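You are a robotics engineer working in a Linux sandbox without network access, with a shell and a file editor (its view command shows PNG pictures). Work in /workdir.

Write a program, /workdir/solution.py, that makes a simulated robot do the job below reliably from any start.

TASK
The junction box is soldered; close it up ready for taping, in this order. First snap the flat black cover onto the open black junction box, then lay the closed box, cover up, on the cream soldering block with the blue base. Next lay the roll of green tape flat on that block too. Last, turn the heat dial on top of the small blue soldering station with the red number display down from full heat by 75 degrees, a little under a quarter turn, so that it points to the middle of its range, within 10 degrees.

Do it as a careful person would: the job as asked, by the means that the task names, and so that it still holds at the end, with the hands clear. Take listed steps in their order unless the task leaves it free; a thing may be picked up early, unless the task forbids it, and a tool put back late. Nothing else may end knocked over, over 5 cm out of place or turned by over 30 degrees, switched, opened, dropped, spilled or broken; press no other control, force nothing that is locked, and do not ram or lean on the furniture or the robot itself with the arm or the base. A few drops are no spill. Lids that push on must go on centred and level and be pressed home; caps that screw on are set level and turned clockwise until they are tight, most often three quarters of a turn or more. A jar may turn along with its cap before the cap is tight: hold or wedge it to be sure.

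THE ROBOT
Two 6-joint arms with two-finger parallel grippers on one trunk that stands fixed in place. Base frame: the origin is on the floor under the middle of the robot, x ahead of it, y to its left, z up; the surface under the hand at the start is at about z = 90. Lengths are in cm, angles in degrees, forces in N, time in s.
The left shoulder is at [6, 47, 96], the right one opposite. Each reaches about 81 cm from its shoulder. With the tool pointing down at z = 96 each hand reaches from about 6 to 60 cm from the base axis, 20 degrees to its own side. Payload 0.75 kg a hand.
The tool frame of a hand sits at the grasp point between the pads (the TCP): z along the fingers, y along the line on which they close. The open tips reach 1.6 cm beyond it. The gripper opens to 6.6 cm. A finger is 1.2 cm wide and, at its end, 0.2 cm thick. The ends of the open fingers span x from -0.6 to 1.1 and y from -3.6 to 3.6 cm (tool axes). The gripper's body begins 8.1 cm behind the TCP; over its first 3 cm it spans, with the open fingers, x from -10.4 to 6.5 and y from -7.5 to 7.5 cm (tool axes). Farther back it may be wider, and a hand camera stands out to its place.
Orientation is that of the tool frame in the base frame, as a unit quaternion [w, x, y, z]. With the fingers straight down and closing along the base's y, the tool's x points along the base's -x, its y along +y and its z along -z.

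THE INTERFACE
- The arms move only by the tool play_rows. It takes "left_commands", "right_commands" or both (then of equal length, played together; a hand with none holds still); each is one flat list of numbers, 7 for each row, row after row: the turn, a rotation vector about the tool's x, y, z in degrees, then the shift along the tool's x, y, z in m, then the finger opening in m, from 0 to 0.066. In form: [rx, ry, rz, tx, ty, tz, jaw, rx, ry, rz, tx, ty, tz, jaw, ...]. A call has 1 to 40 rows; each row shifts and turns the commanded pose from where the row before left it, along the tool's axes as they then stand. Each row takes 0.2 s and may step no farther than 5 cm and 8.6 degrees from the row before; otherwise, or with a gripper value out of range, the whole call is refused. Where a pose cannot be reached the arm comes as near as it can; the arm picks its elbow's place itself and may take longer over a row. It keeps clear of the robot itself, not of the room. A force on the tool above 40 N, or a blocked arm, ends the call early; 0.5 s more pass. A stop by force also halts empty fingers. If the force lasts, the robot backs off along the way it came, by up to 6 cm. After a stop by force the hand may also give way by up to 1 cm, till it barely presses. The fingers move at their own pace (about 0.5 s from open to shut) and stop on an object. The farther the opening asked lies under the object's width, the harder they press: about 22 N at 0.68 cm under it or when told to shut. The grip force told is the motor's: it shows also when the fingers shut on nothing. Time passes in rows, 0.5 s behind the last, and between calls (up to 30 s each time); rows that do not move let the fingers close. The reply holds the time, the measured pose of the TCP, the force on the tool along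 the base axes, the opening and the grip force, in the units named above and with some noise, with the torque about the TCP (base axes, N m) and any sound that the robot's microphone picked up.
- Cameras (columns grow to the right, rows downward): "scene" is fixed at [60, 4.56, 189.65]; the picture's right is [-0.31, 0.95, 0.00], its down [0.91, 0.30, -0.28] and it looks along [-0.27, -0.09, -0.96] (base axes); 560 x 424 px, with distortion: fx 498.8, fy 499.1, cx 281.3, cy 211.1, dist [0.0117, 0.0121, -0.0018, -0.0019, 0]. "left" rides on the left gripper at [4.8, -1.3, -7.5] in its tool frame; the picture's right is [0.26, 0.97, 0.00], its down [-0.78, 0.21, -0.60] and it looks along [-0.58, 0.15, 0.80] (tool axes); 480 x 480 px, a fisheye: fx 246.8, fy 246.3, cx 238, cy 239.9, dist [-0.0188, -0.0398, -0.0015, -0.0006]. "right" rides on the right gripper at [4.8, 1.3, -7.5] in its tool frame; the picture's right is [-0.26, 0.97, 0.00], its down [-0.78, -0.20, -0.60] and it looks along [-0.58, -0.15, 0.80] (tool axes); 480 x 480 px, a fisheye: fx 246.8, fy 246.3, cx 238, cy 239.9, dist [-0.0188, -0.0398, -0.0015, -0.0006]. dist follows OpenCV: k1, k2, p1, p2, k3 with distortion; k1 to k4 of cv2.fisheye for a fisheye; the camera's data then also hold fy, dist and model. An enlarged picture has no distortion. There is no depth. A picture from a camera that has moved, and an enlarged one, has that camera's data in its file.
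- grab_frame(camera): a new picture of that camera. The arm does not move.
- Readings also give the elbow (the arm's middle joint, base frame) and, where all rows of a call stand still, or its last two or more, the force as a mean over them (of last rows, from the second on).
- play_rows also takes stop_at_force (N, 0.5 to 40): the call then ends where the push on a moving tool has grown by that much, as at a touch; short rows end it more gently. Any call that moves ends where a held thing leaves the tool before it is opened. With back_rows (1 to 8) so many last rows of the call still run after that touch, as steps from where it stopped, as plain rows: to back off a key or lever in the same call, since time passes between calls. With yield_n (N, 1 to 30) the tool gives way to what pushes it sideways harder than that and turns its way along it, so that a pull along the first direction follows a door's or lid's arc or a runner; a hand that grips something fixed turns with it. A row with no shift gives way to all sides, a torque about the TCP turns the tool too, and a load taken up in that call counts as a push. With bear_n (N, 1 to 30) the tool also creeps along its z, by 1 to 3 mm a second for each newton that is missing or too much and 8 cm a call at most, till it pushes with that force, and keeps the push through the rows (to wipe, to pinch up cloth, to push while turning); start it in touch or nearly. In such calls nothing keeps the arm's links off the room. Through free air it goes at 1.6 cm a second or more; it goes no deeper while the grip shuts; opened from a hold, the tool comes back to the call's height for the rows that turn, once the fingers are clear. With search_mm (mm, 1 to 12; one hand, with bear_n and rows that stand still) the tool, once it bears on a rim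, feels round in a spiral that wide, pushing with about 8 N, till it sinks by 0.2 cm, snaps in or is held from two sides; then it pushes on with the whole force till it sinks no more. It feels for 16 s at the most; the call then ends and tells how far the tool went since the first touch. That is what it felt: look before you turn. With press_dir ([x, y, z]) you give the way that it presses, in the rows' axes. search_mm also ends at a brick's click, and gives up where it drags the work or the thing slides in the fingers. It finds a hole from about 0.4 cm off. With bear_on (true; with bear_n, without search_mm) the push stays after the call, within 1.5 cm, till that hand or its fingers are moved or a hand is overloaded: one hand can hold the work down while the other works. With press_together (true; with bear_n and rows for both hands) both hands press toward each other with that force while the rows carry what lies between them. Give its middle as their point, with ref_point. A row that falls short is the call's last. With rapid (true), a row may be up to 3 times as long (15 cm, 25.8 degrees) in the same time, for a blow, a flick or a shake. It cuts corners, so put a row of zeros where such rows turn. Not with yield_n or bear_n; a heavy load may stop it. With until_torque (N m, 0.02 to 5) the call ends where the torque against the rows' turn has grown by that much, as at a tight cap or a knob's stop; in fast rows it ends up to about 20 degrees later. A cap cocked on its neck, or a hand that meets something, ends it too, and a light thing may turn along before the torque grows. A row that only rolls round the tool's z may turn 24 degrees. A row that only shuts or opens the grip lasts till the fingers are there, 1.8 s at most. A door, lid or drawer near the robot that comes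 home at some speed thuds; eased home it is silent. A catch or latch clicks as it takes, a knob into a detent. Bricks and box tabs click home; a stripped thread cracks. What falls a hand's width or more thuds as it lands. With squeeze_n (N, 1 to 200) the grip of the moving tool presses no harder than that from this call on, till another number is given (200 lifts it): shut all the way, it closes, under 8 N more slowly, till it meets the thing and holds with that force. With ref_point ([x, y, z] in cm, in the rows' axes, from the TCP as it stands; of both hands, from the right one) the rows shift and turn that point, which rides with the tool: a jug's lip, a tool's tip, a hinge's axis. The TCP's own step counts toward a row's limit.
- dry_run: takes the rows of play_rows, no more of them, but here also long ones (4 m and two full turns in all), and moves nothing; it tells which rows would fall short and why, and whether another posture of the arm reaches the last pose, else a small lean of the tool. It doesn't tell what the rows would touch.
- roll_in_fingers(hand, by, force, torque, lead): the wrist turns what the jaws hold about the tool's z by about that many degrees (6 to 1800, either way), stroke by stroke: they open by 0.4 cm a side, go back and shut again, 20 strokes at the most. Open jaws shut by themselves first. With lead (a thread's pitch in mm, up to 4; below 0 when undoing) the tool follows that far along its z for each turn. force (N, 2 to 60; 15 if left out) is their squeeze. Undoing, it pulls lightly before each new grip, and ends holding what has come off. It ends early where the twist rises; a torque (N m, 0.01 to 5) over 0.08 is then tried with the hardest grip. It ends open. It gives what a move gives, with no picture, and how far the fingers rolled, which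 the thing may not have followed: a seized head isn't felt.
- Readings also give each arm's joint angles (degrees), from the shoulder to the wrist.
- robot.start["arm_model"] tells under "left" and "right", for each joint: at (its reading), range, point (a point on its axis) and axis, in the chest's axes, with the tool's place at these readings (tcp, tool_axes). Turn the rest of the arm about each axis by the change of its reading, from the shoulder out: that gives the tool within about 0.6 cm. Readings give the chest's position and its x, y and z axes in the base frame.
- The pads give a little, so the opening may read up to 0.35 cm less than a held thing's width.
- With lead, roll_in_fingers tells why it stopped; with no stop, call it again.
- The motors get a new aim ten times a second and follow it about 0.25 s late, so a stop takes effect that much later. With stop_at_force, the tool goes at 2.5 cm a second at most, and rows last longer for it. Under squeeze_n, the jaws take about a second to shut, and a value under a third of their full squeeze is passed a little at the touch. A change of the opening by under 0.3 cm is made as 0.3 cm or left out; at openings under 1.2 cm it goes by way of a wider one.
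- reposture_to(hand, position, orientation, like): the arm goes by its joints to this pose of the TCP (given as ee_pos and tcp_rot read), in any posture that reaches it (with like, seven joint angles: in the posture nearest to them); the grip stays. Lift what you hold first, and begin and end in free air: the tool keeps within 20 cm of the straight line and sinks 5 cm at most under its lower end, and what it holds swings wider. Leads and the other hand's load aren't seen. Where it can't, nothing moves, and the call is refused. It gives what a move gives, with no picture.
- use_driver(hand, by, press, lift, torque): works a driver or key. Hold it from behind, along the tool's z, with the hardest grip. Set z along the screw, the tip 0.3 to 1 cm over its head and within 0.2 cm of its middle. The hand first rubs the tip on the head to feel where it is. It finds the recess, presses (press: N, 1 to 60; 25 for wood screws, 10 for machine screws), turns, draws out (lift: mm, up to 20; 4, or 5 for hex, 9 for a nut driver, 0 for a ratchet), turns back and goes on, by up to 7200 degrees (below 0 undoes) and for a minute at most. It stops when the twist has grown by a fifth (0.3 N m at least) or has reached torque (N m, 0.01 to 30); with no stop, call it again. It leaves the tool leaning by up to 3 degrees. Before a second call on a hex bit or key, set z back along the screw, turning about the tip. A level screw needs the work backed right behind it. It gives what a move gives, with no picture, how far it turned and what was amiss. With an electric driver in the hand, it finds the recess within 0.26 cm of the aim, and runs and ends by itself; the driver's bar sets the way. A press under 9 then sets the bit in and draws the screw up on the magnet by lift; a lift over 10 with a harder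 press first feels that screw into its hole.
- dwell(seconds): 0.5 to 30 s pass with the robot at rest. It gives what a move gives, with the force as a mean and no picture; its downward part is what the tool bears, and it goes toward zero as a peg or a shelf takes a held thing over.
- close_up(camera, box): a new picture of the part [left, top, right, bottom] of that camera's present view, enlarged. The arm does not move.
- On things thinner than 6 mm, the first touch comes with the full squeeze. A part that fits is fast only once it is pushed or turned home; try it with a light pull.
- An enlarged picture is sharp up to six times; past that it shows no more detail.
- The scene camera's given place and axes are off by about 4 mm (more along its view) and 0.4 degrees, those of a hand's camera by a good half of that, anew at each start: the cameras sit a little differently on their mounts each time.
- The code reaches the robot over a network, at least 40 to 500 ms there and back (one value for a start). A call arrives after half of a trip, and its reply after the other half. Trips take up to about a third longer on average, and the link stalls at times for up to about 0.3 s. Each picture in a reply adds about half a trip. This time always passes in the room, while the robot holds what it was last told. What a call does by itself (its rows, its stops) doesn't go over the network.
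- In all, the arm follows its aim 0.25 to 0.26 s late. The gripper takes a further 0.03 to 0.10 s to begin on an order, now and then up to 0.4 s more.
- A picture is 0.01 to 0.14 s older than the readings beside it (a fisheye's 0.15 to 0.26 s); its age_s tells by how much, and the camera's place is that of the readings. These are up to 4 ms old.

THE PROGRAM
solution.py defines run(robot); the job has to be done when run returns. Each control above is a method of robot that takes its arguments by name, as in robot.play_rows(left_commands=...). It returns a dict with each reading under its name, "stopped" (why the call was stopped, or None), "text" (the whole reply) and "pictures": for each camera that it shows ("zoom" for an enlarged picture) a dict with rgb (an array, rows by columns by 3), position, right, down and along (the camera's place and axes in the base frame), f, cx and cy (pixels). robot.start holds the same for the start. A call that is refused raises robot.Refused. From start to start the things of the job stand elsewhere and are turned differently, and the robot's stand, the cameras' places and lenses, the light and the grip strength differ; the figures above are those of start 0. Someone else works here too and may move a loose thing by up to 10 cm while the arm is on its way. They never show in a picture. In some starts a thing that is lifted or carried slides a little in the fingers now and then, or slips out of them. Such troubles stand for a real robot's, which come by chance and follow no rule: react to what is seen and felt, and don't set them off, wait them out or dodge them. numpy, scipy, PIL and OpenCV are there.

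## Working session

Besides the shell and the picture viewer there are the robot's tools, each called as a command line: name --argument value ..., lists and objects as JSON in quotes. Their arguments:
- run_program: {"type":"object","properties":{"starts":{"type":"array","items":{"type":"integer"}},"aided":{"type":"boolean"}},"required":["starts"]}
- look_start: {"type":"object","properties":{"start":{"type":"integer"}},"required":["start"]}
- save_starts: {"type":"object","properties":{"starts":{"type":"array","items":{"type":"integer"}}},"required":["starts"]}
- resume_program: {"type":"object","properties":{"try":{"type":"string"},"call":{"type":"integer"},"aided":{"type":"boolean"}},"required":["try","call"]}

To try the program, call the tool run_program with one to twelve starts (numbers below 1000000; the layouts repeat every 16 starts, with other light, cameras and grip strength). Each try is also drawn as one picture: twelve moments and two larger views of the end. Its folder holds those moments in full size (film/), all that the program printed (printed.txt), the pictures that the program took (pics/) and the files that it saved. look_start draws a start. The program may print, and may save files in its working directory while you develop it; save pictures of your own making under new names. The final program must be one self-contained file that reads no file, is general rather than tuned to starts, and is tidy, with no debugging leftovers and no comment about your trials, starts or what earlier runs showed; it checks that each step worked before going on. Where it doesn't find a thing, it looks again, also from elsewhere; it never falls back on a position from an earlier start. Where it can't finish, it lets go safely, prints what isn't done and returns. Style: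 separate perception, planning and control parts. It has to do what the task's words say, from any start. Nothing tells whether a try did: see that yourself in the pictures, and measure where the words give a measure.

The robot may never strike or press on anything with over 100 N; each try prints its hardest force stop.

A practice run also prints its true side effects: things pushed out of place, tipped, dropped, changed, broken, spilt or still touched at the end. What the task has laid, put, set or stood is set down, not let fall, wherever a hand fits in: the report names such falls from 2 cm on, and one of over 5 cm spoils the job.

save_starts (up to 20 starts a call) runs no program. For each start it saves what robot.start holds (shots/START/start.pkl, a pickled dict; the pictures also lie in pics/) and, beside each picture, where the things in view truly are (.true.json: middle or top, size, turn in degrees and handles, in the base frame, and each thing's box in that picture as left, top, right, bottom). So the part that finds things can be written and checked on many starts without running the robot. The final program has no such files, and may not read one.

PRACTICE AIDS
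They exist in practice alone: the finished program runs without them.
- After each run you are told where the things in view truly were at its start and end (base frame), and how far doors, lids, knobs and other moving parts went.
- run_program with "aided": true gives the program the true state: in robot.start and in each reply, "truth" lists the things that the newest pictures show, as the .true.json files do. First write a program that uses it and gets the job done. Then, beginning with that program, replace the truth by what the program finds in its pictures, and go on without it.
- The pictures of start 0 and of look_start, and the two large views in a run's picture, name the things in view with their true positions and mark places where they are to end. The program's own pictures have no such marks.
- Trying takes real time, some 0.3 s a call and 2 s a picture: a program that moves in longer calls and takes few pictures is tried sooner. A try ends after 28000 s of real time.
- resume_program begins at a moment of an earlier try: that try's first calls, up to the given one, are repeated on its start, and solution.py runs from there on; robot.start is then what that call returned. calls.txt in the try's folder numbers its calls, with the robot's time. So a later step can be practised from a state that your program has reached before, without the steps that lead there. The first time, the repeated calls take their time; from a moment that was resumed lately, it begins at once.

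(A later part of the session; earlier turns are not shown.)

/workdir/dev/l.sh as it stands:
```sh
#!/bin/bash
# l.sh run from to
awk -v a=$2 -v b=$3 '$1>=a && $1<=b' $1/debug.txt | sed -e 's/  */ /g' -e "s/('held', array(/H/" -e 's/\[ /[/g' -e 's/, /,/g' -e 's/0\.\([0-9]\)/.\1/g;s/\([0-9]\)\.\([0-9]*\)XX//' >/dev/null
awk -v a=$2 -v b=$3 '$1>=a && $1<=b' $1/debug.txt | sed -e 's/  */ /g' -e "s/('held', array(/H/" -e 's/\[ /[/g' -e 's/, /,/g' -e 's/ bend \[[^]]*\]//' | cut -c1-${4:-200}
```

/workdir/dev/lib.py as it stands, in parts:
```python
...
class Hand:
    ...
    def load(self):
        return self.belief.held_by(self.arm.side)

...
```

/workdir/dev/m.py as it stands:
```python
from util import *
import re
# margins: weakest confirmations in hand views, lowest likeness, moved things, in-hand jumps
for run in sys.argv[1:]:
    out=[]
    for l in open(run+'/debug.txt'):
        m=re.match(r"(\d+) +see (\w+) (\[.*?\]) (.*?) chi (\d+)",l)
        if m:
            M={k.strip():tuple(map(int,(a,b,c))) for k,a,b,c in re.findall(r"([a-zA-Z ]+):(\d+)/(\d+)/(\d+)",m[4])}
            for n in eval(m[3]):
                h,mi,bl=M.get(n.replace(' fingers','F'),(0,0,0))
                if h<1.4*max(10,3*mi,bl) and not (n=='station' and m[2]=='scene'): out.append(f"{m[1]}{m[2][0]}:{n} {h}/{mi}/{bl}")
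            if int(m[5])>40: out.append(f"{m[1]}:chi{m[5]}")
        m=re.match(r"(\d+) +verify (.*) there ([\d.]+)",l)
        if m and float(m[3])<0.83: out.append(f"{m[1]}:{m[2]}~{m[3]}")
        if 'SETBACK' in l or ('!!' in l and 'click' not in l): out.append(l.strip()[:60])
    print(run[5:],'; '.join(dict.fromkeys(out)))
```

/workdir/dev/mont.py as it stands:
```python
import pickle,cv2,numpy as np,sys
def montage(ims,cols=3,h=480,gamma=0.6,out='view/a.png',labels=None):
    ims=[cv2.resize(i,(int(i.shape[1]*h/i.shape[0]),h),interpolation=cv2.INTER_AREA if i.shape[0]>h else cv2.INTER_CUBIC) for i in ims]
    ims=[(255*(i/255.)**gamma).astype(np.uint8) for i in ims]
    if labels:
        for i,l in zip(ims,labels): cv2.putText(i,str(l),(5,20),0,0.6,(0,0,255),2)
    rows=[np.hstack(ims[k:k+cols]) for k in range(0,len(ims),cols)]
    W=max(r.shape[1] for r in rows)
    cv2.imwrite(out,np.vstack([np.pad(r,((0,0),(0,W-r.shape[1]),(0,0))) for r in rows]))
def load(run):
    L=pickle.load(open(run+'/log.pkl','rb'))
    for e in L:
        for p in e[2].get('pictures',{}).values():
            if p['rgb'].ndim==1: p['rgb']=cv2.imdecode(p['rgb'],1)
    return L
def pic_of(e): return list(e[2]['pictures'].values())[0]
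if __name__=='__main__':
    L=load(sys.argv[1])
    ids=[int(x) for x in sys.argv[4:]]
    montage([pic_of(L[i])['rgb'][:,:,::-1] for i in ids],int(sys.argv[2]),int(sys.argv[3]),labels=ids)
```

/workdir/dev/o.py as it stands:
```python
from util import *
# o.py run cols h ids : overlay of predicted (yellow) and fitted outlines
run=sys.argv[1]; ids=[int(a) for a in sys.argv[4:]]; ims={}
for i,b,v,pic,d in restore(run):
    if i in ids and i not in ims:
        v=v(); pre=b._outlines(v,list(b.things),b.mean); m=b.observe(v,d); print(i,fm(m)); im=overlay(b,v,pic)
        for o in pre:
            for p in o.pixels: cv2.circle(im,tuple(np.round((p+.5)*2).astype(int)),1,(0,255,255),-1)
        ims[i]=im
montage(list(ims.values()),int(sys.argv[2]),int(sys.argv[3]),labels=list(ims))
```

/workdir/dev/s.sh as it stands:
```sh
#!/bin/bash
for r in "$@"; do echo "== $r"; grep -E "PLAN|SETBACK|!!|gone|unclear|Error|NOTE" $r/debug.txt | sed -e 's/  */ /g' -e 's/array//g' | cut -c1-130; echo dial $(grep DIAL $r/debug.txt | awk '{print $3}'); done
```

run_program --starts '[12,13,14,15,0,1,3,9]' --aided true

```text
start 12: the program ran to its end; ended at 162 s after 119 calls; force stops 0; side effects: none; picture: runs/021_start12/film.png
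truly, at the start (base frame, cm): middle junction box middle [37.5, 6.9, 90.8], turned 106.0 degrees; soldering block top [58.1, 17.2, 92.0], turned -88.0 degrees; insulating tape middle [40.6, 16.8, 90.9], turned 17.0 degrees; soldering heat dial middle [68.0, -15.0, 98.5], turned to 75.0 degrees (shut -75.0, open 75.0); flux dish middle [32.0, 20.0, 91.4], turned -90.0 degrees; middle junction box lid middle [32.0, 4.0, 90.3], turned -90.0 degrees; soldering iron middle [48.7, -8.3, 95.0], turned -90.0 degrees; soldering iron cord middle [40.1, -17.2, 90.8]; soldering iron stand middle [50.7, -8.5, 93.6], turned -90.0 degrees; soldering tip cleaner middle [54.5, -1.5, 92.1], turned -90.0 degrees; soldering block middle [58.1, 17.2, 91.0], turned -88.0 degrees; test button middle [60.5, 37.5, 105.6], slid to -0.0 (shut 0.0, open 0.5); grey bench drawer middle [40.2, 15.0, 73.9], slid to 0.0 (shut 0.0, open 36.0)
truly, at the end (base frame, cm): middle junction box middle [57.6, 13.5, 92.8], turned 137.0 degrees; soldering block top [58.1, 17.2, 92.0], turned -88.0 degrees; insulating tape middle [58.1, 21.3, 92.9], turned 32.0 degrees; soldering heat dial middle [68.0, -15.0, 98.5], turned to -0.2 degrees (shut -75.0, open 75.0); flux dish middle [32.0, 20.0, 91.4], turned -90.0 degrees; soldering iron cord middle [40.1, -17.2, 90.8]
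truly, parts that move: soldering heat dial turns from -75 (shut) to 75 (open) degrees: 75 at the start, -0.4 to 75 on the way, -0.2 at the end; test button slides from 0 (shut) to 5 (open) mm: -0 at the start, -0 to -0 on the way, -0 at the end; grey bench drawer slides from 0 (shut) to 360 (open) mm: 0 at the start, 0 to 0 on the way, 0 at the end; cell tester power switch turns from 8 (shut) to -8 (open) degrees: 8 at the start, 8 to 8 on the way, 8 at the end; cell tester drawer slides from 0 (shut) to 165 (open) mm: 0 at the start, 0 to 0 on the way, 0 at the end; air valve lever turns from 0 (shut) to 90 (open) degrees: 90 at the start, 90 to 90 on the way, 90 at the end

start 13: the program ran to its end; ended at 167 s after 119 calls; force stops 0; side effects: none; picture: runs/021_start13/film.png
truly, at the start (base frame, cm): middle junction box middle [40.3, 2.6, 90.8], turned 75.0 degrees; soldering block top [56.9, 19.1, 92.0], turned -74.0 degrees; insulating tape middle [40.8, 21.8, 90.9], turned 77.0 degrees; soldering heat dial middle [68.0, -15.0, 98.5], turned to 75.0 degrees (shut -75.0, open 75.0); middle junction box lid middle [32.0, 4.0, 90.3], turned -90.0 degrees; flux dish middle [32.0, 20.0, 91.4], turned -90.0 degrees; soldering iron middle [48.7, -8.3, 95.0], turned -90.0 degrees; soldering iron cord middle [40.1, -17.2, 90.8]; soldering iron stand middle [50.7, -8.5, 93.6], turned -90.0 degrees; soldering tip cleaner middle [54.5, -1.5, 92.1], turned -90.0 degrees; soldering block middle [56.9, 19.1, 91.0], turned -74.0 degrees; test button middle [60.5, 37.5, 105.6], slid to -0.0 (shut 0.0, open 0.5); cell tester power switch middle [60.5, 43.5, 105.7], turned to 8.0 degrees (shut 8.0, open -8.0); grey bench drawer middle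 [40.2, 15.0, 73.9], slid to 0.0 (shut 0.0, open 36.0)
truly, at the end (base frame, cm): middle junction box middle [57.3, 15.6, 92.8], turned 152.0 degrees; soldering block top [56.9, 19.1, 92.0], turned -74.0 degrees; insulating tape middle [54.8, 22.5, 92.9], turned 63.0 degrees; soldering heat dial middle [68.0, -15.0, 98.5], turned to -0.0 degrees (shut -75.0, open 75.0); flux dish middle [32.0, 20.0, 91.4], turned -90.0 degrees; soldering iron cord middle [40.1, -17.2, 90.8]; cell tester power switch middle [60.5, 43.5, 105.7], turned to 8.0 degrees (shut 8.0, open -8.0); test button middle [60.5, 37.5, 105.6], slid to -0.0 (shut 0.0, open 0.5)
truly, parts that move: soldering heat dial turns from -75 (shut) to 75 (open) degrees: 75 at the start, -0 to 75 on the way, -0 at the end; test button slides from 0 (shut) to 5 (open) mm: -0 at the start, -0 to -0 on the way, -0 at the end; cell tester power switch turns from 8 (shut) to -8 (open) degrees: 8 at the start, 8 to 8 on the way, 8 at the end; grey bench drawer slides from 0 (shut) to 360 (open) mm: 0 at the start, 0 to 0 on the way, 0 at the end; cell tester drawer slides from 0 (shut) to 165 (open) mm: 0 at the start, 0 to 0 on the way, 0 at the end; cell tester probe bars slides from 0 (shut) to 16 (open) mm: -0 at the start, -0 to -0 on the way, -0 at the end; air valve lever turns from 0 (shut) to 90 (open) degrees: 90 at the start, 90 to 90 on the way, 90 at the end

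start 14: the program ran to its end; ended at 165 s after 119 calls; force stops 0; side effects: none; picture: runs/021_start14/film.png
truly, at the start (base frame, cm): middle junction box middle [38.7, 5.5, 90.8], turned 169.0 degrees; soldering block top [54.0, 14.0, 92.0], turned -92.0 degrees; insulating tape middle [41.3, 18.9, 90.9], turned 88.0 degrees; soldering heat dial middle [68.0, -15.0, 98.5], turned to 75.0 degrees (shut -75.0, open 75.0); flux dish middle [32.0, 20.0, 91.4], turned -90.0 degrees; middle junction box lid middle [32.0, 4.0, 90.3], turned -90.0 degrees; soldering iron middle [48.7, -8.3, 95.0], turned -90.0 degrees; soldering iron cord middle [40.1, -17.2, 90.8]; soldering iron stand middle [50.7, -8.5, 93.6], turned -90.0 degrees; soldering block middle [54.0, 14.0, 91.0], turned -92.0 degrees; soldering tip cleaner middle [54.5, -1.5, 92.1], turned -90.0 degrees; test button middle [60.5, 37.5, 105.6], slid to -0.0 (shut 0.0, open 0.5); grey bench drawer middle [40.2, 15.0, 73.9], slid to 0.0 (shut 0.0, open 36.0)
truly, at the end (base frame, cm): middle junction box middle [53.4, 10.4, 92.8], turned 133.0 degrees; soldering block top [54.0, 14.0, 92.0], turned -92.0 degrees; insulating tape middle [53.2, 19.1, 92.9], turned 100.0 degrees; soldering heat dial middle [68.0, -15.0, 98.5], turned to 1.2 degrees (shut -75.0, open 75.0); flux dish middle [32.0, 20.0, 91.4], turned -90.0 degrees; soldering iron cord middle [40.1, -17.2, 90.8]
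truly, parts that move: soldering heat dial turns from -75 (shut) to 75 (open) degrees: 75 at the start, 1.2 to 75 on the way, 1.2 at the end; test button slides from 0 (shut) to 5 (open) mm: -0 at the start, -0 to -0 on the way, -0 at the end; grey bench drawer slides from 0 (shut) to 360 (open) mm: 0 at the start, 0 to 0 on the way, 0 at the end; cell tester power switch turns from 8 (shut) to -8 (open) degrees: 8 at the start, 8 to 8 on the way, 8 at the end; cell tester drawer slides from 0 (shut) to 165 (open) mm: 0 at the start, 0 to 0 on the way, 0 at the end; cell tester probe bars slides from 0 (shut) to 16 (open) mm: -0 at the start, -0 to -0 on the way, -0 at the end; air valve lever turns from 0 (shut) to 90 (open) degrees: 90 at the start, 90 to 90 on the way, 90 at the end

start 15: the program ran to its end; ended at 185 s after 118 calls; force stops 0; side effects: none; picture: runs/021_start15/film.png
truly, at the start (base frame, cm): middle junction box middle [41.1, 3.4, 90.8], turned -106.0 degrees; soldering block top [59.3, 18.0, 92.0], turned 75.0 degrees; insulating tape middle [41.0, 16.0, 90.9], turned -90.0 degrees; soldering heat dial middle [68.0, -15.0, 98.5], turned to 75.0 degrees (shut -75.0, open 75.0); flux dish middle [32.0, 20.0, 91.4], turned -90.0 degrees; middle junction box lid middle [32.0, 4.0, 90.3], turned -90.0 degrees; soldering iron middle [48.7, -8.3, 95.0], turned -90.0 degrees; soldering iron cord middle [40.1, -17.2, 90.8]; soldering iron stand middle [50.7, -8.5, 93.6], turned -90.0 degrees; soldering tip cleaner middle [54.5, -1.5, 92.1], turned -90.0 degrees; soldering block middle [59.3, 18.0, 91.0], turned 75.0 degrees; test button middle [60.5, 37.5, 105.6], slid to -0.0 (shut 0.0, open 0.5); grey bench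 drawer middle [40.2, 15.0, 73.9], slid to 0.0 (shut 0.0, open 36.0); cell tester power switch middle [60.5, 43.5, 105.7], turned to 8.0 degrees (shut 8.0, open -8.0); cell tester drawer middle [60.2, 47.5, 93.1], slid to 0.0 (shut 0.0, open 16.5)
truly, at the end (base frame, cm): middle junction box middle [58.6, 16.3, 92.8], turned -15.0 degrees; soldering block top [59.3, 18.0, 92.0], turned 75.0 degrees; insulating tape middle [59.7, 23.0, 92.9], turned -134.0 degrees; soldering heat dial middle [68.0, -15.0, 98.5], turned to 0.8 degrees (shut -75.0, open 75.0); flux dish middle [32.0, 20.0, 91.4], turned -90.0 degrees; soldering iron cord middle [40.1, -17.2, 90.8]; cell tester power switch middle [60.5, 43.5, 105.7], turned to 8.0 degrees (shut 8.0, open -8.0); test button middle [60.5, 37.5, 105.6], slid to -0.0 (shut 0.0, open 0.5)
truly, parts that move: soldering heat dial turns from -75 (shut) to 75 (open) degrees: 75 at the start, 0.5 to 75 on the way, 0.8 at the end; test button slides from 0 (shut) to 5 (open) mm: -0 at the start, -0 to -0 on the way, -0 at the end; grey bench drawer slides from 0 (shut) to 360 (open) mm: 0 at the start, 0 to 0 on the way, 0 at the end; cell tester power switch turns from 8 (shut) to -8 (open) degrees: 8 at the start, 8 to 8 on the way, 8 at the end; cell tester drawer slides from 0 (shut) to 165 (open) mm: 0 at the start, 0 to 0 on the way, 0 at the end; cell tester probe bars slides from 0 (shut) to 16 (open) mm: -0 at the start, -0 to -0 on the way, -0 at the end; air valve lever turns from 0 (shut) to 90 (open) degrees: 90 at the start, 90 to 90 on the way, 90 at the end

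start 0: the program ran to its end; ended at 193 s after 127 calls; force stops 0; side effects: none; picture: runs/021_start0/film.png
truly, at the start (base frame, cm): middle junction box middle [39.9, 0.6, 90.8], turned -167.0 degrees; soldering block top [57.5, 14.7, 92.0], turned -91.0 degrees; insulating tape middle [43.8, 25.3, 90.9], turned 168.0 degrees; soldering heat dial middle [68.0, -15.0, 98.5], turned to 75.0 degrees (shut -75.0, open 75.0); flux dish middle [32.0, 20.0, 91.4], turned -90.0 degrees; middle junction box lid middle [32.0, 4.0, 90.3], turned -90.0 degrees; soldering iron middle [48.8, -8.3, 95.0], turned -90.0 degrees; soldering iron cord middle [40.1, -17.2, 90.8]; soldering iron stand middle [50.8, -8.5, 93.6], turned -90.0 degrees; soldering block middle [57.5, 14.7, 91.0], turned -91.0 degrees; soldering tip cleaner middle [54.5, -1.5, 92.1], turned -90.0 degrees; test button middle [60.5, 37.5, 105.6], slid to -0.0 (shut 0.0, open 0.5); grey bench drawer middle [40.2, 15.0, 73.9], slid to 0.0 (shut 0.0, open 36.0)
truly, at the end (base frame, cm): middle junction box middle [56.7, 11.2, 92.8], turned 134.0 degrees; soldering block top [57.5, 14.7, 92.0], turned -91.0 degrees; insulating tape middle [56.6, 19.6, 92.9], turned 168.0 degrees; soldering heat dial middle [68.0, -15.0, 98.5], turned to -0.0 degrees (shut -75.0, open 75.0); flux dish middle [32.0, 20.0, 91.4], turned -90.0 degrees; soldering iron cord middle [40.1, -17.2, 90.8]; test button middle [60.5, 37.5, 105.6], slid to -0.0 (shut 0.0, open 0.5)
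truly, parts that move: soldering heat dial turns from -75 (shut) to 75 (open) degrees: 75 at the start, -0 to 75 on the way, -0 at the end; test button slides from 0 (shut) to 5 (open) mm: -0 at the start, -0 to -0 on the way, -0 at the end; grey bench drawer slides from 0 (shut) to 360 (open) mm: 0 at the start, 0 to 0 on the way, 0 at the end; cell tester power switch turns from 8 (shut) to -8 (open) degrees: 8 at the start, 8 to 8 on the way, 8 at the end; cell tester drawer slides from 0 (shut) to 165 (open) mm: 0 at the start, 0 to 0 on the way, 0 at the end; cell tester probe bars slides from 0 (shut) to 16 (open) mm: -0 at the start, -0 to -0 on the way, -0 at the end; air valve lever turns from 0 (shut) to 90 (open) degrees: 90 at the start, 90 to 90 on the way, 90 at the end

start 1: the program ran to its end; ended at 222 s after 122 calls; force stops 0; side effects: none; picture: runs/021_start1/film.png
truly, at the start (base frame, cm): middle junction box middle [40.3, 1.4, 90.8], turned -131.0 degrees; soldering block top [54.0, 14.0, 92.0], turned -92.0 degrees; insulating tape middle [39.9, 18.7, 90.9], turned -178.0 degrees; soldering heat dial middle [68.0, -15.0, 98.5], turned to 75.0 degrees (shut -75.0, open 75.0); middle junction box lid middle [32.0, 4.0, 90.3], turned -90.0 degrees; flux dish middle [32.0, 20.0, 91.4], turned -90.0 degrees; soldering iron cord middle [40.1, -17.2, 90.8]; soldering iron middle [48.7, -8.3, 95.0], turned -90.0 degrees; soldering iron stand middle [50.7, -8.5, 93.6], turned -90.0 degrees; soldering block middle [54.0, 14.0, 91.0], turned -92.0 degrees; soldering tip cleaner middle [54.5, -1.5, 92.1], turned -90.0 degrees; grey bench drawer middle [40.2, 15.0, 73.9], slid to 0.0 (shut 0.0, open 36.0); test button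 middle [60.5, 37.5, 105.6], slid to -0.0 (shut 0.0, open 0.5)
truly, at the end (base frame, cm): middle junction box middle [53.9, 9.6, 92.8], turned -47.0 degrees; soldering block top [54.0, 14.0, 92.0], turned -92.0 degrees; insulating tape middle [53.1, 19.1, 92.9], turned -159.0 degrees; soldering heat dial middle [68.0, -15.0, 98.5], turned to 1.2 degrees (shut -75.0, open 75.0); flux dish middle [32.0, 20.0, 91.4], turned -90.0 degrees; soldering iron cord middle [40.1, -17.2, 90.8]
truly, parts that move: soldering heat dial turns from -75 (shut) to 75 (open) degrees: 75 at the start, 0.5 to 75 on the way, 1.2 at the end; grey bench drawer slides from 0 (shut) to 360 (open) mm: 0 at the start, 0 to 0 on the way, 0 at the end; test button slides from 0 (shut) to 5 (open) mm: -0 at the start, -0 to -0 on the way, -0 at the end; cell tester power switch turns from 8 (shut) to -8 (open) degrees: 8 at the start, 8 to 8 on the way, 8 at the end; cell tester drawer slides from 0 (shut) to 165 (open) mm: 0 at the start, 0 to 0 on the way, 0 at the end; cell tester probe bars slides from 0 (shut) to 16 (open) mm: -0 at the start, -0 to -0 on the way, -0 at the end; air valve lever turns from 0 (shut) to 90 (open) degrees: 90 at the start, 90 to 90 on the way, 90 at the end

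start 3: the program ran to its end; ended at 206 s after 129 calls; force stops 0; side effects: none; picture: runs/021_start3/film.png
truly, at the start (base frame, cm): middle junction box middle [41.3, 18.4, 90.8], turned 165.0 degrees; soldering block top [59.3, 20.7, 92.0], turned 82.0 degrees; insulating tape middle [41.1, 34.1, 90.9], turned -26.0 degrees; soldering heat dial middle [68.0, -10.0, 98.5], turned to 75.0 degrees (shut -75.0, open 75.0); flux dish middle [32.0, 25.0, 91.4], turned -90.0 degrees; middle junction box lid middle [32.0, 9.0, 90.3], turned -90.0 degrees; soldering iron middle [48.8, -3.3, 95.0], turned -90.0 degrees; test button middle [60.5, 42.5, 105.6], slid to -0.0 (shut 0.0, open 0.5); soldering block middle [59.3, 20.7, 91.0], turned 82.0 degrees; soldering tip cleaner middle [54.5, 3.5, 92.1], turned -90.0 degrees; soldering iron stand middle [50.8, -3.5, 93.6], turned -90.0 degrees; grey bench drawer middle [40.2, 20.0, 73.9], slid to 0.0 (shut 0.0, open 36.0); soldering iron cord middle [40.1, -12.2, 90.8]
truly, at the end (base frame, cm): middle junction box middle [58.1, 17.4, 92.8], turned 127.0 degrees; soldering block top [59.3, 20.7, 92.0], turned 82.0 degrees; insulating tape middle [59.9, 24.6, 92.9], turned -8.0 degrees; soldering heat dial middle [68.0, -10.0, 98.5], turned to 0.1 degrees (shut -75.0, open 75.0); flux dish middle [32.0, 25.0, 91.4], turned -90.0 degrees; test button middle [60.5, 42.5, 105.6], slid to -0.0 (shut 0.0, open 0.5); soldering iron cord middle [40.1, -12.2, 90.8]
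truly, parts that move: soldering heat dial turns from -75 (shut) to 75 (open) degrees: 75 at the start, -0.7 to 75 on the way, 0.1 at the end; test button slides from 0 (shut) to 5 (open) mm: -0 at the start, -0 to -0 on the way, -0 at the end; grey bench drawer slides from 0 (shut) to 360 (open) mm: 0 at the start, 0 to 0 on the way, 0 at the end; cell tester power switch turns from 8 (shut) to -8 (open) degrees: 8 at the start, 8 to 8 on the way, 8 at the end; cell tester drawer slides from 0 (shut) to 165 (open) mm: 0 at the start, 0 to 0 on the way, 0 at the end; stop button slides from 0 (shut) to 5 (open) mm: -0 at the start, -0 to -0 on the way, -0 at the end; air valve lever turns from 0 (shut) to 90 (open) degrees: 90 at the start, 90 to 90 on the way, 90 at the end

start 9: the program ran to its end; ended at 169 s after 118 calls; force stops 0; side effects: none; picture: runs/021_start9/film.png
truly, at the start (base frame, cm): middle junction box middle [38.8, 2.9, 90.8], turned -92.0 degrees; soldering block top [54.0, 14.0, 92.0], turned -92.0 degrees; insulating tape middle [41.4, 12.8, 90.9], turned -95.0 degrees; soldering heat dial middle [68.0, -15.0, 98.5], turned to 75.0 degrees (shut -75.0, open 75.0); flux dish middle [32.0, 20.0, 91.4], turned -90.0 degrees; middle junction box lid middle [32.0, 4.0, 90.3], turned -90.0 degrees; soldering iron cord middle [40.1, -17.2, 90.8]; soldering iron middle [48.7, -8.3, 95.0], turned -90.0 degrees; soldering iron stand middle [50.7, -8.5, 93.6], turned -90.0 degrees; soldering block middle [54.0, 14.0, 91.0], turned -92.0 degrees; soldering tip cleaner middle [54.5, -1.5, 92.1], turned -90.0 degrees; grey bench drawer middle [40.2, 15.0, 73.9], slid to 0.0 (shut 0.0, open 36.0); test button middle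 [60.5, 37.5, 105.6], slid to -0.0 (shut 0.0, open 0.5)
truly, at the end (base frame, cm): middle junction box middle [54.4, 9.4, 92.8], turned -48.0 degrees; soldering block top [54.0, 14.0, 92.0], turned -92.0 degrees; insulating tape middle [53.2, 19.0, 92.9], turned -72.0 degrees; soldering heat dial middle [68.0, -15.0, 98.5], turned to 0.1 degrees (shut -75.0, open 75.0); flux dish middle [32.0, 20.0, 91.4], turned -90.0 degrees; soldering iron cord middle [40.1, -17.2, 90.8]; cell tester power switch middle [60.5, 43.5, 105.7], turned to 8.0 degrees (shut 8.0, open -8.0); test button middle [60.5, 37.5, 105.6], slid to -0.0 (shut 0.0, open 0.5)
truly, parts that move: soldering heat dial turns from -75 (shut) to 75 (open) degrees: 75 at the start, 0.1 to 75 on the way, 0.1 at the end; grey bench drawer slides from 0 (shut) to 360 (open) mm: 0 at the start, 0 to 0 on the way, 0 at the end; test button slides from 0 (shut) to 5 (open) mm: -0 at the start, -0 to -0 on the way, -0 at the end; cell tester power switch turns from 8 (shut) to -8 (open) degrees: 8 at the start, 8 to 8 on the way, 8 at the end; cell tester drawer slides from 0 (shut) to 165 (open) mm: 0 at the start, 0 to 0 on the way, 0 at the end; air valve lever turns from 0 (shut) to 90 (open) degrees: 90 at the start, 90 to 90 on the way, 90 at the end
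```

```bash
cd /workdir && dev/s.sh runs/021_* ; python3 dev/m.py runs/021_*
```

```text
== runs/021_start0
13 PLAN cover cost 0.8 right lean 26 x 0 open 5.2 to (39.85,0.88,91.37 h12 t0)
35 !! snap None
45 PLAN closed box cost 3.0 left lean 33 x 1 open 5.2 to (57.52,11.22,91.99 h134 t0)
69 PLAN tape cost 1.1 left lean 18 x -1 open 2.5 to (56.95,20.11,91.99 h-1 t0)
98 PLAN dial right 45 60
115 !! click None
dial -75.1 -75.1 -73.6 -48.5 -27.3 -8.8 -0.4 0.0
== runs/021_start1
13 PLAN cover cost 1.5 right lean 26 x 1 open 5.2 to (40.02,3.00,91.37 h48 t0)
31 !! snap None
41 PLAN closed box cost 3.1 left lean 33 x 0 open 5.2 to (53.14,10.54,92.00 h-47 t0)
66 PLAN tape cost 0.7 left lean 10 x 1 open 2.5 to (53.02,19.17,92.00 h12 t0)
94 PLAN dial right 45 58
110 !! click None
dial -75.1 -75.1 -68.6 -44.9 -25.7 -10.2 -0.0 -0.9
== runs/021_start12
13 PLAN cover cost 0.3 left lean 10 x 0 open 5.2 to (37.45,6.97,91.37 h106 t0)
31 !! snap None
41 PLAN closed box cost 1.0 left lean 33 x 0 open 5.2 to (58.09,13.42,92.00 h137 t0)
64 PLAN tape cost 1.0 left lean 18 x -2 open 2.5 to (57.84,21.45,91.99 h18 t0)
92 PLAN dial right 45 60
107 !! click None
dial -75.2 -75.1 -73.2 -48.3 -27.2 -13.8 -0.2 0.2
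== runs/021_start13
13 PLAN cover cost 0.9 left lean 18 x 0 open 5.2 to (40.01,2.65,91.37 h75 t0)
30 !! snap None
40 PLAN closed box cost 1.2 left lean 26 x 0 open 5.2 to (57.86,15.56,92.00 h152 t0)
65 PLAN tape cost 0.6 left lean 10 x -1 open 2.5 to (54.67,22.88,92.00 h-13 t0)
92 PLAN dial right 45 60
107 !! click None
dial -75.1 -75.0 -72.1 -48.5 -28.6 -6.9 0.0 0.4
== runs/021_start14
13 PLAN cover cost 1.4 left lean 10 x 0 open 5.2 to (39.83,5.35,91.37 h169 t0)
31 !! snap None
41 PLAN closed box cost 1.0 left lean 26 x 0 open 5.2 to (54.29,10.26,92.00 h133 t0)
65 PLAN tape cost 0.7 left lean 10 x 1 open 2.5 to (53.61,19.30,92.01 h13 t0)
92 PLAN dial right 45 60
107 !! click None
dial -75.1 -75.2 -74.9 -52.1 -25.8 -11.5 -0.8 -0.6
== runs/021_start15
13 PLAN cover cost 0.8 left lean 18 x 0 open 5.2 to (41.00,4.68,91.37 h74 t0)
30 !! snap None
40 PLAN closed box cost 1.5 left lean 26 x 0 open 5.2 to (57.55,16.84,92.00 h-14 t0)
64 PLAN tape cost 1.8 left lean 18 x -1 open 2.5 to (59.28,23.51,92.00 h-44 t0)
91 PLAN dial right 45 60
106 !! click None
dial -75.0 -74.9 -74.3 -45.6 -22.1 -7.9 -0.1 -0.2
== runs/021_start3
13 PLAN cover cost 0.3 left lean 10 x 0 open 5.2 to (40.93,18.65,91.37 h165 t0)
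37 !! snap None
47 PLAN closed box cost 0.9 left lean 26 x 0 open 5.2 to (57.67,16.69,92.00 h127 t0)
70 PLAN tape cost 1.0 left lean 18 x 1 open 2.5 to (59.02,24.50,92.01 h22 t0)
98 PLAN dial right 45 60
117 !! click None
dial -74.9 -74.9 -74.8 -50.4 -24.1 -15.2 0.2 -0.9
== runs/021_start9
13 PLAN cover cost 0.5 left lean 10 x 0 open 5.2 to (38.57,3.95,91.37 h88 t0)
31 !! snap None
41 PLAN closed box cost 1.0 left lean 26 x 0 open 5.2 to (53.74,10.18,91.99 h-47 t0)
65 PLAN tape cost 0.7 left lean 10 x 1 open 2.5 to (53.15,19.19,91.99 h13 t0)
90 PLAN dial right 40 56
106 !! click None
dial -75.2 -75.3 -73.8 -49.9 -28.7 -14.2 -0.1 -0.0
021_start0 35 !! snap None
021_start1 31 !! snap None; 68l:tape 46/13/0
021_start12 31 !! snap None; 53l:closed box 32/23/27
021_start13 30 !! snap None
021_start14 31 !! snap None
021_start15 30 !! snap None
021_start3 37 !! snap None; 59l:closed box 14/45/23; 59:chi50
021_start9 31 !! snap None
```

```bash
cd /workdir && dev/l.sh runs/021_start3 47 66 180; dev/l.sh runs/021_start12 50 58 180; python3 dev/o.py runs/021_start3 2 700 57 59
```

```text
47 see scene ['closed box'] closed box:128/0/4 chi 0 
47 verify closed box there 1.00 (40.71,18.25,90.00 h165 t0)
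47 PLAN closed box cost 0.9 left lean 26 x 0 open 5.2 to (57.67,16.69,92.00 h127 t0)
48 mv l [40.77 18.23 100.38] err [0.04 0.02 0.19] F [2.4,-1.6,7.9] 5.19
49 see left ['closed box'] leftF:46/1/0 block:47/0/0 tape:21/0/0 closed box:42/0/0 chi 6 [-0.03 -0.14 -0.17 0.25 0.35 -0.15] 
50 mv l [40.77 18.14 95.38] err [-0.07 0.08 0.09] F [2.3,-2.3,7.4] 5.19
51 see left ['closed box'] leftF:47/0/0 block:25/0/0 tape:18/0/0 closed box:78/0/0 chi 3 [0.03 -0.07 0.03 0.08 0.13 0.05] 
52 mv l [40.8 18.12 94.45] err [0.05 0.09 0.16] F [1.1,-2.4,7.1] 5.19
53 mv l [40.8 18.12 92.48] err [0.05 0. -0.01] F [2.6,-2.3,7.4] 5.19
54 see left ['closed box'] leftF:40/0/0 block:26/0/0 tape:14/0/0 closed box:90/0/0 chi 3 [0.02 -0.05 0.03 0.14 0. 0.09] 
55 grip 0.0 3.78
56 mv l [40.83 18.05 94.19] err [-0.1 -0.1 0.01] F [-1.3,1.2,-10.1] 3.78
57 see left ['closed box'] leftF:14/0/0 tape:15/0/0 closed box:66/9/9 chi 14 [-0.02 -0. -0. -0.01 -0.05 0.06] H[-0.07,0.14,0.38,2.56,6.94,-1.28]))
57 way [40.75 17.93 95.8 ] [45.87 17.5 95.8 ] [52.7 16.92 95.8 ] [57.83 16.49 95.8 ] [57.83 16.49 95.8 ]
58 mv l [57.83 16.49 95.8 ] err [-0.33 -0.09 0.02] F [-27.1,13.8,-4.9] 3.79
59 see left ['closed box'] leftF:15/0/0 block:34/0/0 station:20/0/5 closed box:14/45/23 chi 9 [0. 0. 0. 0. 0. 0.] H[-0.07,0.14,0.38,2.56,6.94,-1.28]))
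59 see left ['closed box'] leftF:27/0/0 block:34/0/0 station:20/0/5 closed box:81/0/0 chi 50 [0.1 0.56 -0.12 -0.04 -0.08 0.03] H[-0.37,0.05,-1.24,0.39,9.4 ,-0.37]))
60 mv l [57.84 16.43 96.32] err [-0. 0.15 -0.28] F [-28.6,16.5,-9.3] 3.79
61 mv l [57.84 16.43 95.42] err [0.07 -0.04 0.28] F [26.3,-15.0,9.8] 3.78
62 grip 5.15 5.17
63 mv l [56.94 16.91 98.27] err [0.1 -0.19 -0.38] F [2.5,-1.4,-7.7] 5.17
64 mv l [21.83 39.96 117.57] err [-0.59 0.04 0.56] F [7.0,-5.7,9.4] 6.58
66 see scene ['block'] block:231/0/0 closed box:49/0/0 chi 0 
66 verify block there 1.01 (58.48,20.55,90.01 h82 t0)
50 mv l [37.65 6.17 94.25] err [-0.03 0.15 0.07] F [-1.7,-0.2,-10.2] 3.78
51 see left ['closed box'] leftF:14/0/2 block:20/0/0 tape:6/1/0 closed box:68/2/11 chi 2 [0.06 -0.04 -0.01 0.03 -0.02 0.05] H[-0.07,-0.02,0.07,-0.64,1.9 ,-0.65]))
51 way [37.56 6.36 96.18] [43.71 8.51 96.18] [51.91 11.38 96.18] [58.05 13.53 96.18] [58.05 13.53 96.18]
52 mv l [58.05 13.53 96.18] err [-0.06 -0.06 -0.11] F [-18.8,11.1,-3.0] 3.78
53 see left ['closed box'] leftF:17/0/0 block:22/0/0 station:14/0/2 closed box:32/23/27 chi 15 [0. 0. 0. 0. 0. 0.] H[-0.07,-0.02,0.07,-0.64,1.9 ,-0.65]))
53 see left ['closed box'] leftF:23/0/0 block:22/0/0 station:14/0/2 closed box:75/0/6 chi 24 [-0.12 0.22 -0.13 -0.08 0.2 -0.2 ] H[-0.44,-0.18,-0.68,-3.57,12.69,0.36]))
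54 mv l [58.25 13.37 95.87] err [-0.03 -0.14 -0.22] F [-28.0,16.8,-7.2] 3.78
55 mv l [58.25 13.37 94.97] err [-0.05 -0.13 0.28] F [28.5,-18.2,6.3] 3.78
56 grip 5.15 5.19
57 mv l [57.38 13.87 98.2 ] err [0.03 -0.05 -0.5 ] F [-1.9,0.5,-8.8] 5.19
58 mv l [21.85 39.94 117.57] err [-0.59 0.19 0.6 ] F [7.0,-4.4,7.0] 6.59
57 leftF:14/0 tape:15/0 closed box:65/9
59 leftF:15/0 block:34/0 station:20/0 closed box:14/45
```

View /workdir/view/a.png

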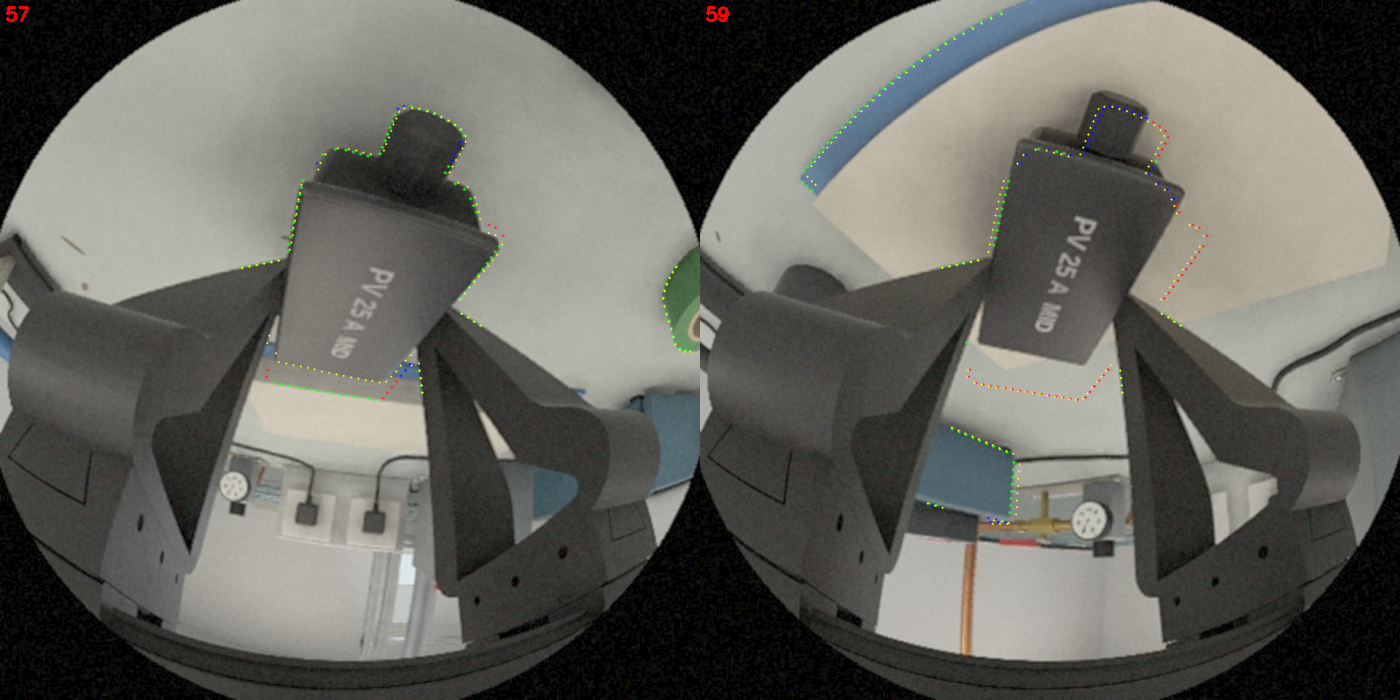

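```bash
cd /workdir && python3 dev/tr.py runs/021_start3 54 66 box; python3 dev/tr.py runs/021_start12 48 60 box; cat dev/tr.py; grep -h "held" runs/02[01]_*/debug.txt | awk '{print}' | sed -e 's/.*see/see/' -e 's/\] .*held., array/] /' | sed -e 's/  */ /g' | awk 'NR%1==0' | grep -c .
```

```text
54  box(41.8,18.3,90.0 h165 t0)
56  box(41.8,18.2,91.8 h164 t0)
58  box(58.6,17.1,91.9 h128 t4)
60  box(58.5,17.0,92.3 h127 t1)
61  box(58.5,16.8,92.0 h127 t0)
48  box(37.8,6.0,90.0 h107 t0)
49  box(37.9,6.0,90.0 h107 t0)
50  box(37.8,6.1,91.8 h107 t0)
52  box(58.5,13.1,92.0 h138 t11)
54  box(58.1,12.9,92.4 h137 t0)
55  box(58.1,13.0,92.0 h137 t0)
from util import *
L=load(sys.argv[1]); a,b=int(sys.argv[2]),int(sys.argv[3]); prev=None
for i in range(a,b+1):
    T={t['name']:t for t in L[i][2].get('truth',[]) if 'centre' in t}; s=''
    for k,n in NAMES.items():
        if n in T and k in (sys.argv[4:] or NAMES):
            t=T[n]; c=np.array(t['centre'])-(0.75*toward(t['yaw']) if k=='box' else 0); s+=f" {k}({c[0]:.1f},{c[1]:.1f},{t['foot_top_z'][0]} h{t['yaw']:.0f} t{t.get('tilt')})"
    if s!=prev: print(i,s)
    prev=s
102
```

```bash
cd /workdir && for r in runs/019_* runs/02[01]_*; do echo -n "$(basename $r): "; grep -h "held" $r/debug.txt | sed -e 's/^\([0-9]*\) .*see [a-z]* \[.\([a-z]*\).*held., array(\[/\1 \2 /' -e 's/\]))//' -e 's/,/ /g' | awk '{printf "%s%s(%.1f %.1f|%.0f) ", $1, substr($2,1,2), $3, $5, $7}'; echo; done
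```

```text
019_start2: 23co(0.1 -0.0|-0) 25co(0.1 -0.0|-0) 28co(0.1 -0.0|-0) 51cl(0.1 0.0|0) 53cl(0.0 -0.0|0) 74ta(-0.1 0.1|-1) 76ta(-0.1 0.1|-1) 
019_start4: 26co(-0.1 -0.0|0) 28co(-0.1 -0.0|0) 30co(-0.1 -0.0|0) 56cl(0.0 0.0|-0) 58cl(0.0 -0.0|-0) 98ta(0.1 0.0|1) 100ta(0.1 0.0|1) 
020_start10: 23co(0.0 0.0|0) 25co(0.0 0.0|-0) 27co(0.0 0.0|-0) 51cl(0.1 0.2|-4) 53cl(0.1 0.2|-4) 75ta(0.2 0.1|-1) 77ta(0.2 0.1|-1) 
020_start11: 23co(-0.0 0.0|0) 25co(-0.0 0.0|0) 27co(-0.0 0.0|0) 53cl(-0.0 0.0|0) 55cl(-0.0 -0.0|0) 77ta(0.3 -0.0|-0) 79ta(0.3 -0.0|-1) 
020_start5: 23co(-0.0 0.0|0) 25co(-0.0 0.0|0) 27co(-0.0 0.0|0) 51cl(0.1 0.3|-6) 53cl(0.1 0.3|-6) 53cl(0.0 0.0|-0) 75ta(0.3 -0.0|-0) 77ta(0.3 -0.0|-0) 
020_start6: 23co(-0.1 -0.0|0) 25co(-0.1 -0.0|0) 27co(-0.1 -0.0|0) 49cl(-0.1 0.0|-0) 51cl(-0.1 0.0|0) 74ta(0.2 0.0|-0) 76ta(0.2 0.0|0) 
020_start7: 37co(-0.0 0.0|0) 39co(-0.0 0.0|0) 41co(-0.0 0.0|0) 63cl(0.0 0.0|-0) 65cl(0.0 0.0|-0) 87ta(0.1 0.0|-1) 89ta(0.1 0.1|-2) 
020_start8: 23co(0.0 0.0|0) 25co(0.0 0.0|1) 27co(-0.0 0.0|1) 53cl(-0.2 0.5|7) 55cl(-0.2 0.5|7) 55cl(-0.1 0.1|0) 77ta(-0.1 0.0|0) 79ta(-0.2 0.1|-0) 
021_start0: 24co(0.1 0.0|-0) 26co(0.0 0.0|-0) 29co(0.0 0.0|-0) 56cl(-0.0 0.1|0) 58cl(-0.1 0.1|-0) 81ta(-0.1 0.0|-0) 83ta(-0.1 0.0|-0) 
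021_start1: 23co(-0.0 0.0|0) 25co(-0.0 0.0|0) 27co(-0.0 0.0|0) 51cl(0.1 0.0|-0) 53cl(0.1 -0.0|-0) 77ta(0.3 0.1|1) 79ta(0.3 0.1|1) 
021_start12: 23co(0.0 -0.0|0) 25co(0.0 -0.0|0) 27co(0.1 -0.2|-1) 51cl(-0.1 0.1|2) 53cl(-0.1 0.1|2) 53cl(-0.4 -0.7|13) 76ta(-0.1 0.0|-0) 78ta(-0.1 0.0|-0) 
021_start13: 23co(0.0 0.0|0) 25co(-0.0 -0.0|0) 27co(-0.0 0.0|0) 51cl(0.0 0.0|0) 53cl(0.0 0.0|0) 75ta(0.2 0.1|-1) 77ta(0.1 0.1|-1) 
021_start14: 23co(-0.0 -0.0|0) 25co(-0.0 -0.0|1) 27co(-0.0 -0.0|1) 52cl(-0.0 -0.0|0) 54cl(-0.0 -0.0|-0) 75ta(0.3 0.0|0) 77ta(0.3 0.0|1) 
021_start15: 23co(-0.0 -0.0|-0) 25co(-0.0 -0.0|0) 27co(-0.0 -0.0|0) 51cl(-0.1 0.0|-0) 53cl(-0.1 0.0|-0) 76ta(0.2 0.0|-1) 78ta(0.1 0.0|-1) 
021_start3: 24co(0.0 -0.0|0) 26co(0.0 -0.0|0) 28co(0.0 -0.0|1) 57cl(-0.1 0.4|7) 59cl(-0.1 0.4|7) 59cl(-0.4 -1.2|9) 81ta(0.2 -0.0|-0) 83ta(0.2 -0.0|-0) 
021_start9: 23co(-0.1 0.0|0) 25co(-0.1 -0.0|0) 27co(-0.1 -0.0|0) 51cl(0.0 0.0|-0) 53cl(0.0 0.0|-0) 75ta(0.3 0.0|1) 77ta(0.3 0.1|1) 
```

```bash
cd /workdir && cat dev/util.py dev/o.py dev/m.py dev/ed.py; python3 -c "
import json,glob
f=sorted(glob.glob('shots/0/pics/*scene*.true.json'))[0]
for t in json.load(open(f)) if isinstance(json.load(open(f)),list) else json.load(open(f))['things']:
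    if 'tape' in t['name'] or 'junction' in t['name']: print(t)
"
```

```text
import sys,pickle,json,time; sys.path.insert(0,'/workdir/dev')
from lib import *
from mont import *
np.set_printoptions(precision=2,suppress=True,linewidth=200)
NAMES=dict(box='middle junction box', cover='middle junction box lid', tape='insulating tape', block='soldering block')
def true_poses(truth):
    T = {t['name']: t for t in truth if 'centre' in t}; out = {}
    for k, n in NAMES.items():
        if n in T:
            t = T[n]; out[k] = upright(np.array([*t['centre'][:2], t['foot_top_z'][0]]) - (0.75*toward(t['yaw']) if k == 'box' else 0), t['yaw'])
    if 'soldering heat dial' in T: out['station']=upright([*T['soldering heat dial']['centre'][:2],90],0)
    return out
def shot(i):
    st=pickle.load(open(f'/workdir/shots/{i}/start.pkl','rb'))
    return st,true_poses(sum([json.load(open(f'/workdir/shots/{i}/pics/000_{c}.true.json'))['things'] for c in ('scene','left','right')],[]))
def overlay(b,view,pic,scale=2):
    im=cv2.resize(pic['rgb'][:,:,::-1].copy(),None,fx=scale,fy=scale,interpolation=cv2.INTER_CUBIC)
    if getattr(b,'last_fit',None):
        outs,hit,blank,_=b.last_fit; P=np.vstack([o.pixels for o in outs])
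        for p,h,k in zip(P,hit,blank):
            cv2.circle(im,tuple(np.round((p+0.5)*scale*16-8).astype(int)),20,(0,255,0) if h else (255,0,0) if k else (0,0,255),-1,cv2.LINE_AA,4)
    return im
def fm(m): return ' '.join(f"{k.replace(' fingers','F')}:{v.hits}/{v.misses}" for k,v in m.items() if v.hits+v.misses)
def restore(run,L=None):
    """yields (index, belief-before-observe, view, doubts) for each recorded observation"""
    L=L or load(run); S=pickle.load(open(run+'/beliefs.pkl','rb'))
    for i,mean,cov,slots,things,d,white in S:
        b=Belief(L[0][2])
        last=[e[2] for e in L[:i+1] if 'left_ee_pos' in e[2]][-1]
        for side in SIDES:
            w,x,y,z=last[side+'_tcp_rot']; read=frame(last[side+'_ee_pos'],Rotation.from_quat([x,y,z,w]).as_matrix())
            b.set_posture(side,b.chains[side].solve(read,np.array(last[side+'_joint angles'])[Chain.MOVING]),last[side+'_finger_gap'])
        b.mean,b.cov,b.slots=mean.copy(),cov.copy(),dict(slots)
        for k,(p,a) in things.items():
            if k in SHAPES: b.things[k]=Thing(SHAPES[k],p,a)
        cam,pic=list(L[i][2]['pictures'].items())[0] if L[i][2].get('pictures') else (None,None)
        yield i,b,(lambda cam=cam,pic=pic,white=white: View('scene' if cam=='zoom' else cam,pic,white)),pic,d
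from util import *
# o.py run cols h ids : overlay of predicted (yellow) and fitted outlines
run=sys.argv[1]; ids=[int(a) for a in sys.argv[4:]]; ims={}
for i,b,v,pic,d in restore(run):
    if i in ids and i not in ims:
        v=v(); pre=b._outlines(v,list(b.things),b.mean); m=b.observe(v,d); print(i,fm(m)); im=overlay(b,v,pic)
        for o in pre:
            for p in o.pixels: cv2.circle(im,tuple(np.round((p+.5)*2).astype(int)),1,(0,255,255),-1)
        ims[i]=im
montage(list(ims.values()),int(sys.argv[2]),int(sys.argv[3]),labels=list(ims))
from util import *
import re
# margins: weakest confirmations in hand views, lowest likeness, moved things, in-hand jumps
for run in sys.argv[1:]:
    out=[]
    for l in open(run+'/debug.txt'):
        m=re.match(r"(\d+) +see (\w+) (\[.*?\]) (.*?) chi (\d+)",l)
        if m:
            M={k.strip():tuple(map(int,(a,b,c))) for k,a,b,c in re.findall(r"([a-zA-Z ]+):(\d+)/(\d+)/(\d+)",m[4])}
            for n in eval(m[3]):
                h,mi,bl=M.get(n.replace(' fingers','F'),(0,0,0))
                if h<1.4*max(10,3*mi,bl) and not (n=='station' and m[2]=='scene'): out.append(f"{m[1]}{m[2][0]}:{n} {h}/{mi}/{bl}")
            if int(m[5])>40: out.append(f"{m[1]}:chi{m[5]}")
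        m=re.match(r"(\d+) +verify (.*) there ([\d.]+)",l)
        if m and float(m[3])<0.83: out.append(f"{m[1]}:{m[2]}~{m[3]}")
        if 'SETBACK' in l or ('!!' in l and 'click' not in l): out.append(l.strip()[:60])
    print(run[5:],'; '.join(dict.fromkeys(out)))
def sub(f,*pairs):
    f='/workdir/'+f; s=open(f).read()
    for a,b in pairs:
        assert s.count(a)==1,(f,a,s.count(a))
        s=s.replace(a,b)
    open(f,'w').write(s)
def cut(f,a,b,new=''):
    f='/workdir/'+f; s=open(f).read(); i=s.index(a); j=s.index(b,i) if b else len(s); open(f,'w').write(s[:i]+new+s[j:]); return s[i:j]
{'name': 'middle junction box', 'centre': [39.9, 0.6, 90.8], 'size': [8.5, 3.6, 1.7], 'yaw': -167.0, 'tilt': 0, 'foot_top_z': [90.0, 91.7], 'box': [280, 231, 301, 274]}
{'name': 'insulating tape', 'centre': [43.8, 25.3, 90.9], 'size': [6.2, 6.2, 1.9], 'yaw': 168.0, 'tilt': 0, 'foot_top_z': [90.0, 91.9], 'box': [388, 293, 422, 326]}
{'name': 'middle junction box lid', 'centre': [32.0, 4.0, 90.3], 'size': [7.3, 3.9, 0.7], 'yaw': -90.0, 'tilt': 0, 'foot_top_z': [90.0, 90.7], 'box': [298, 207, 337, 235]}
```

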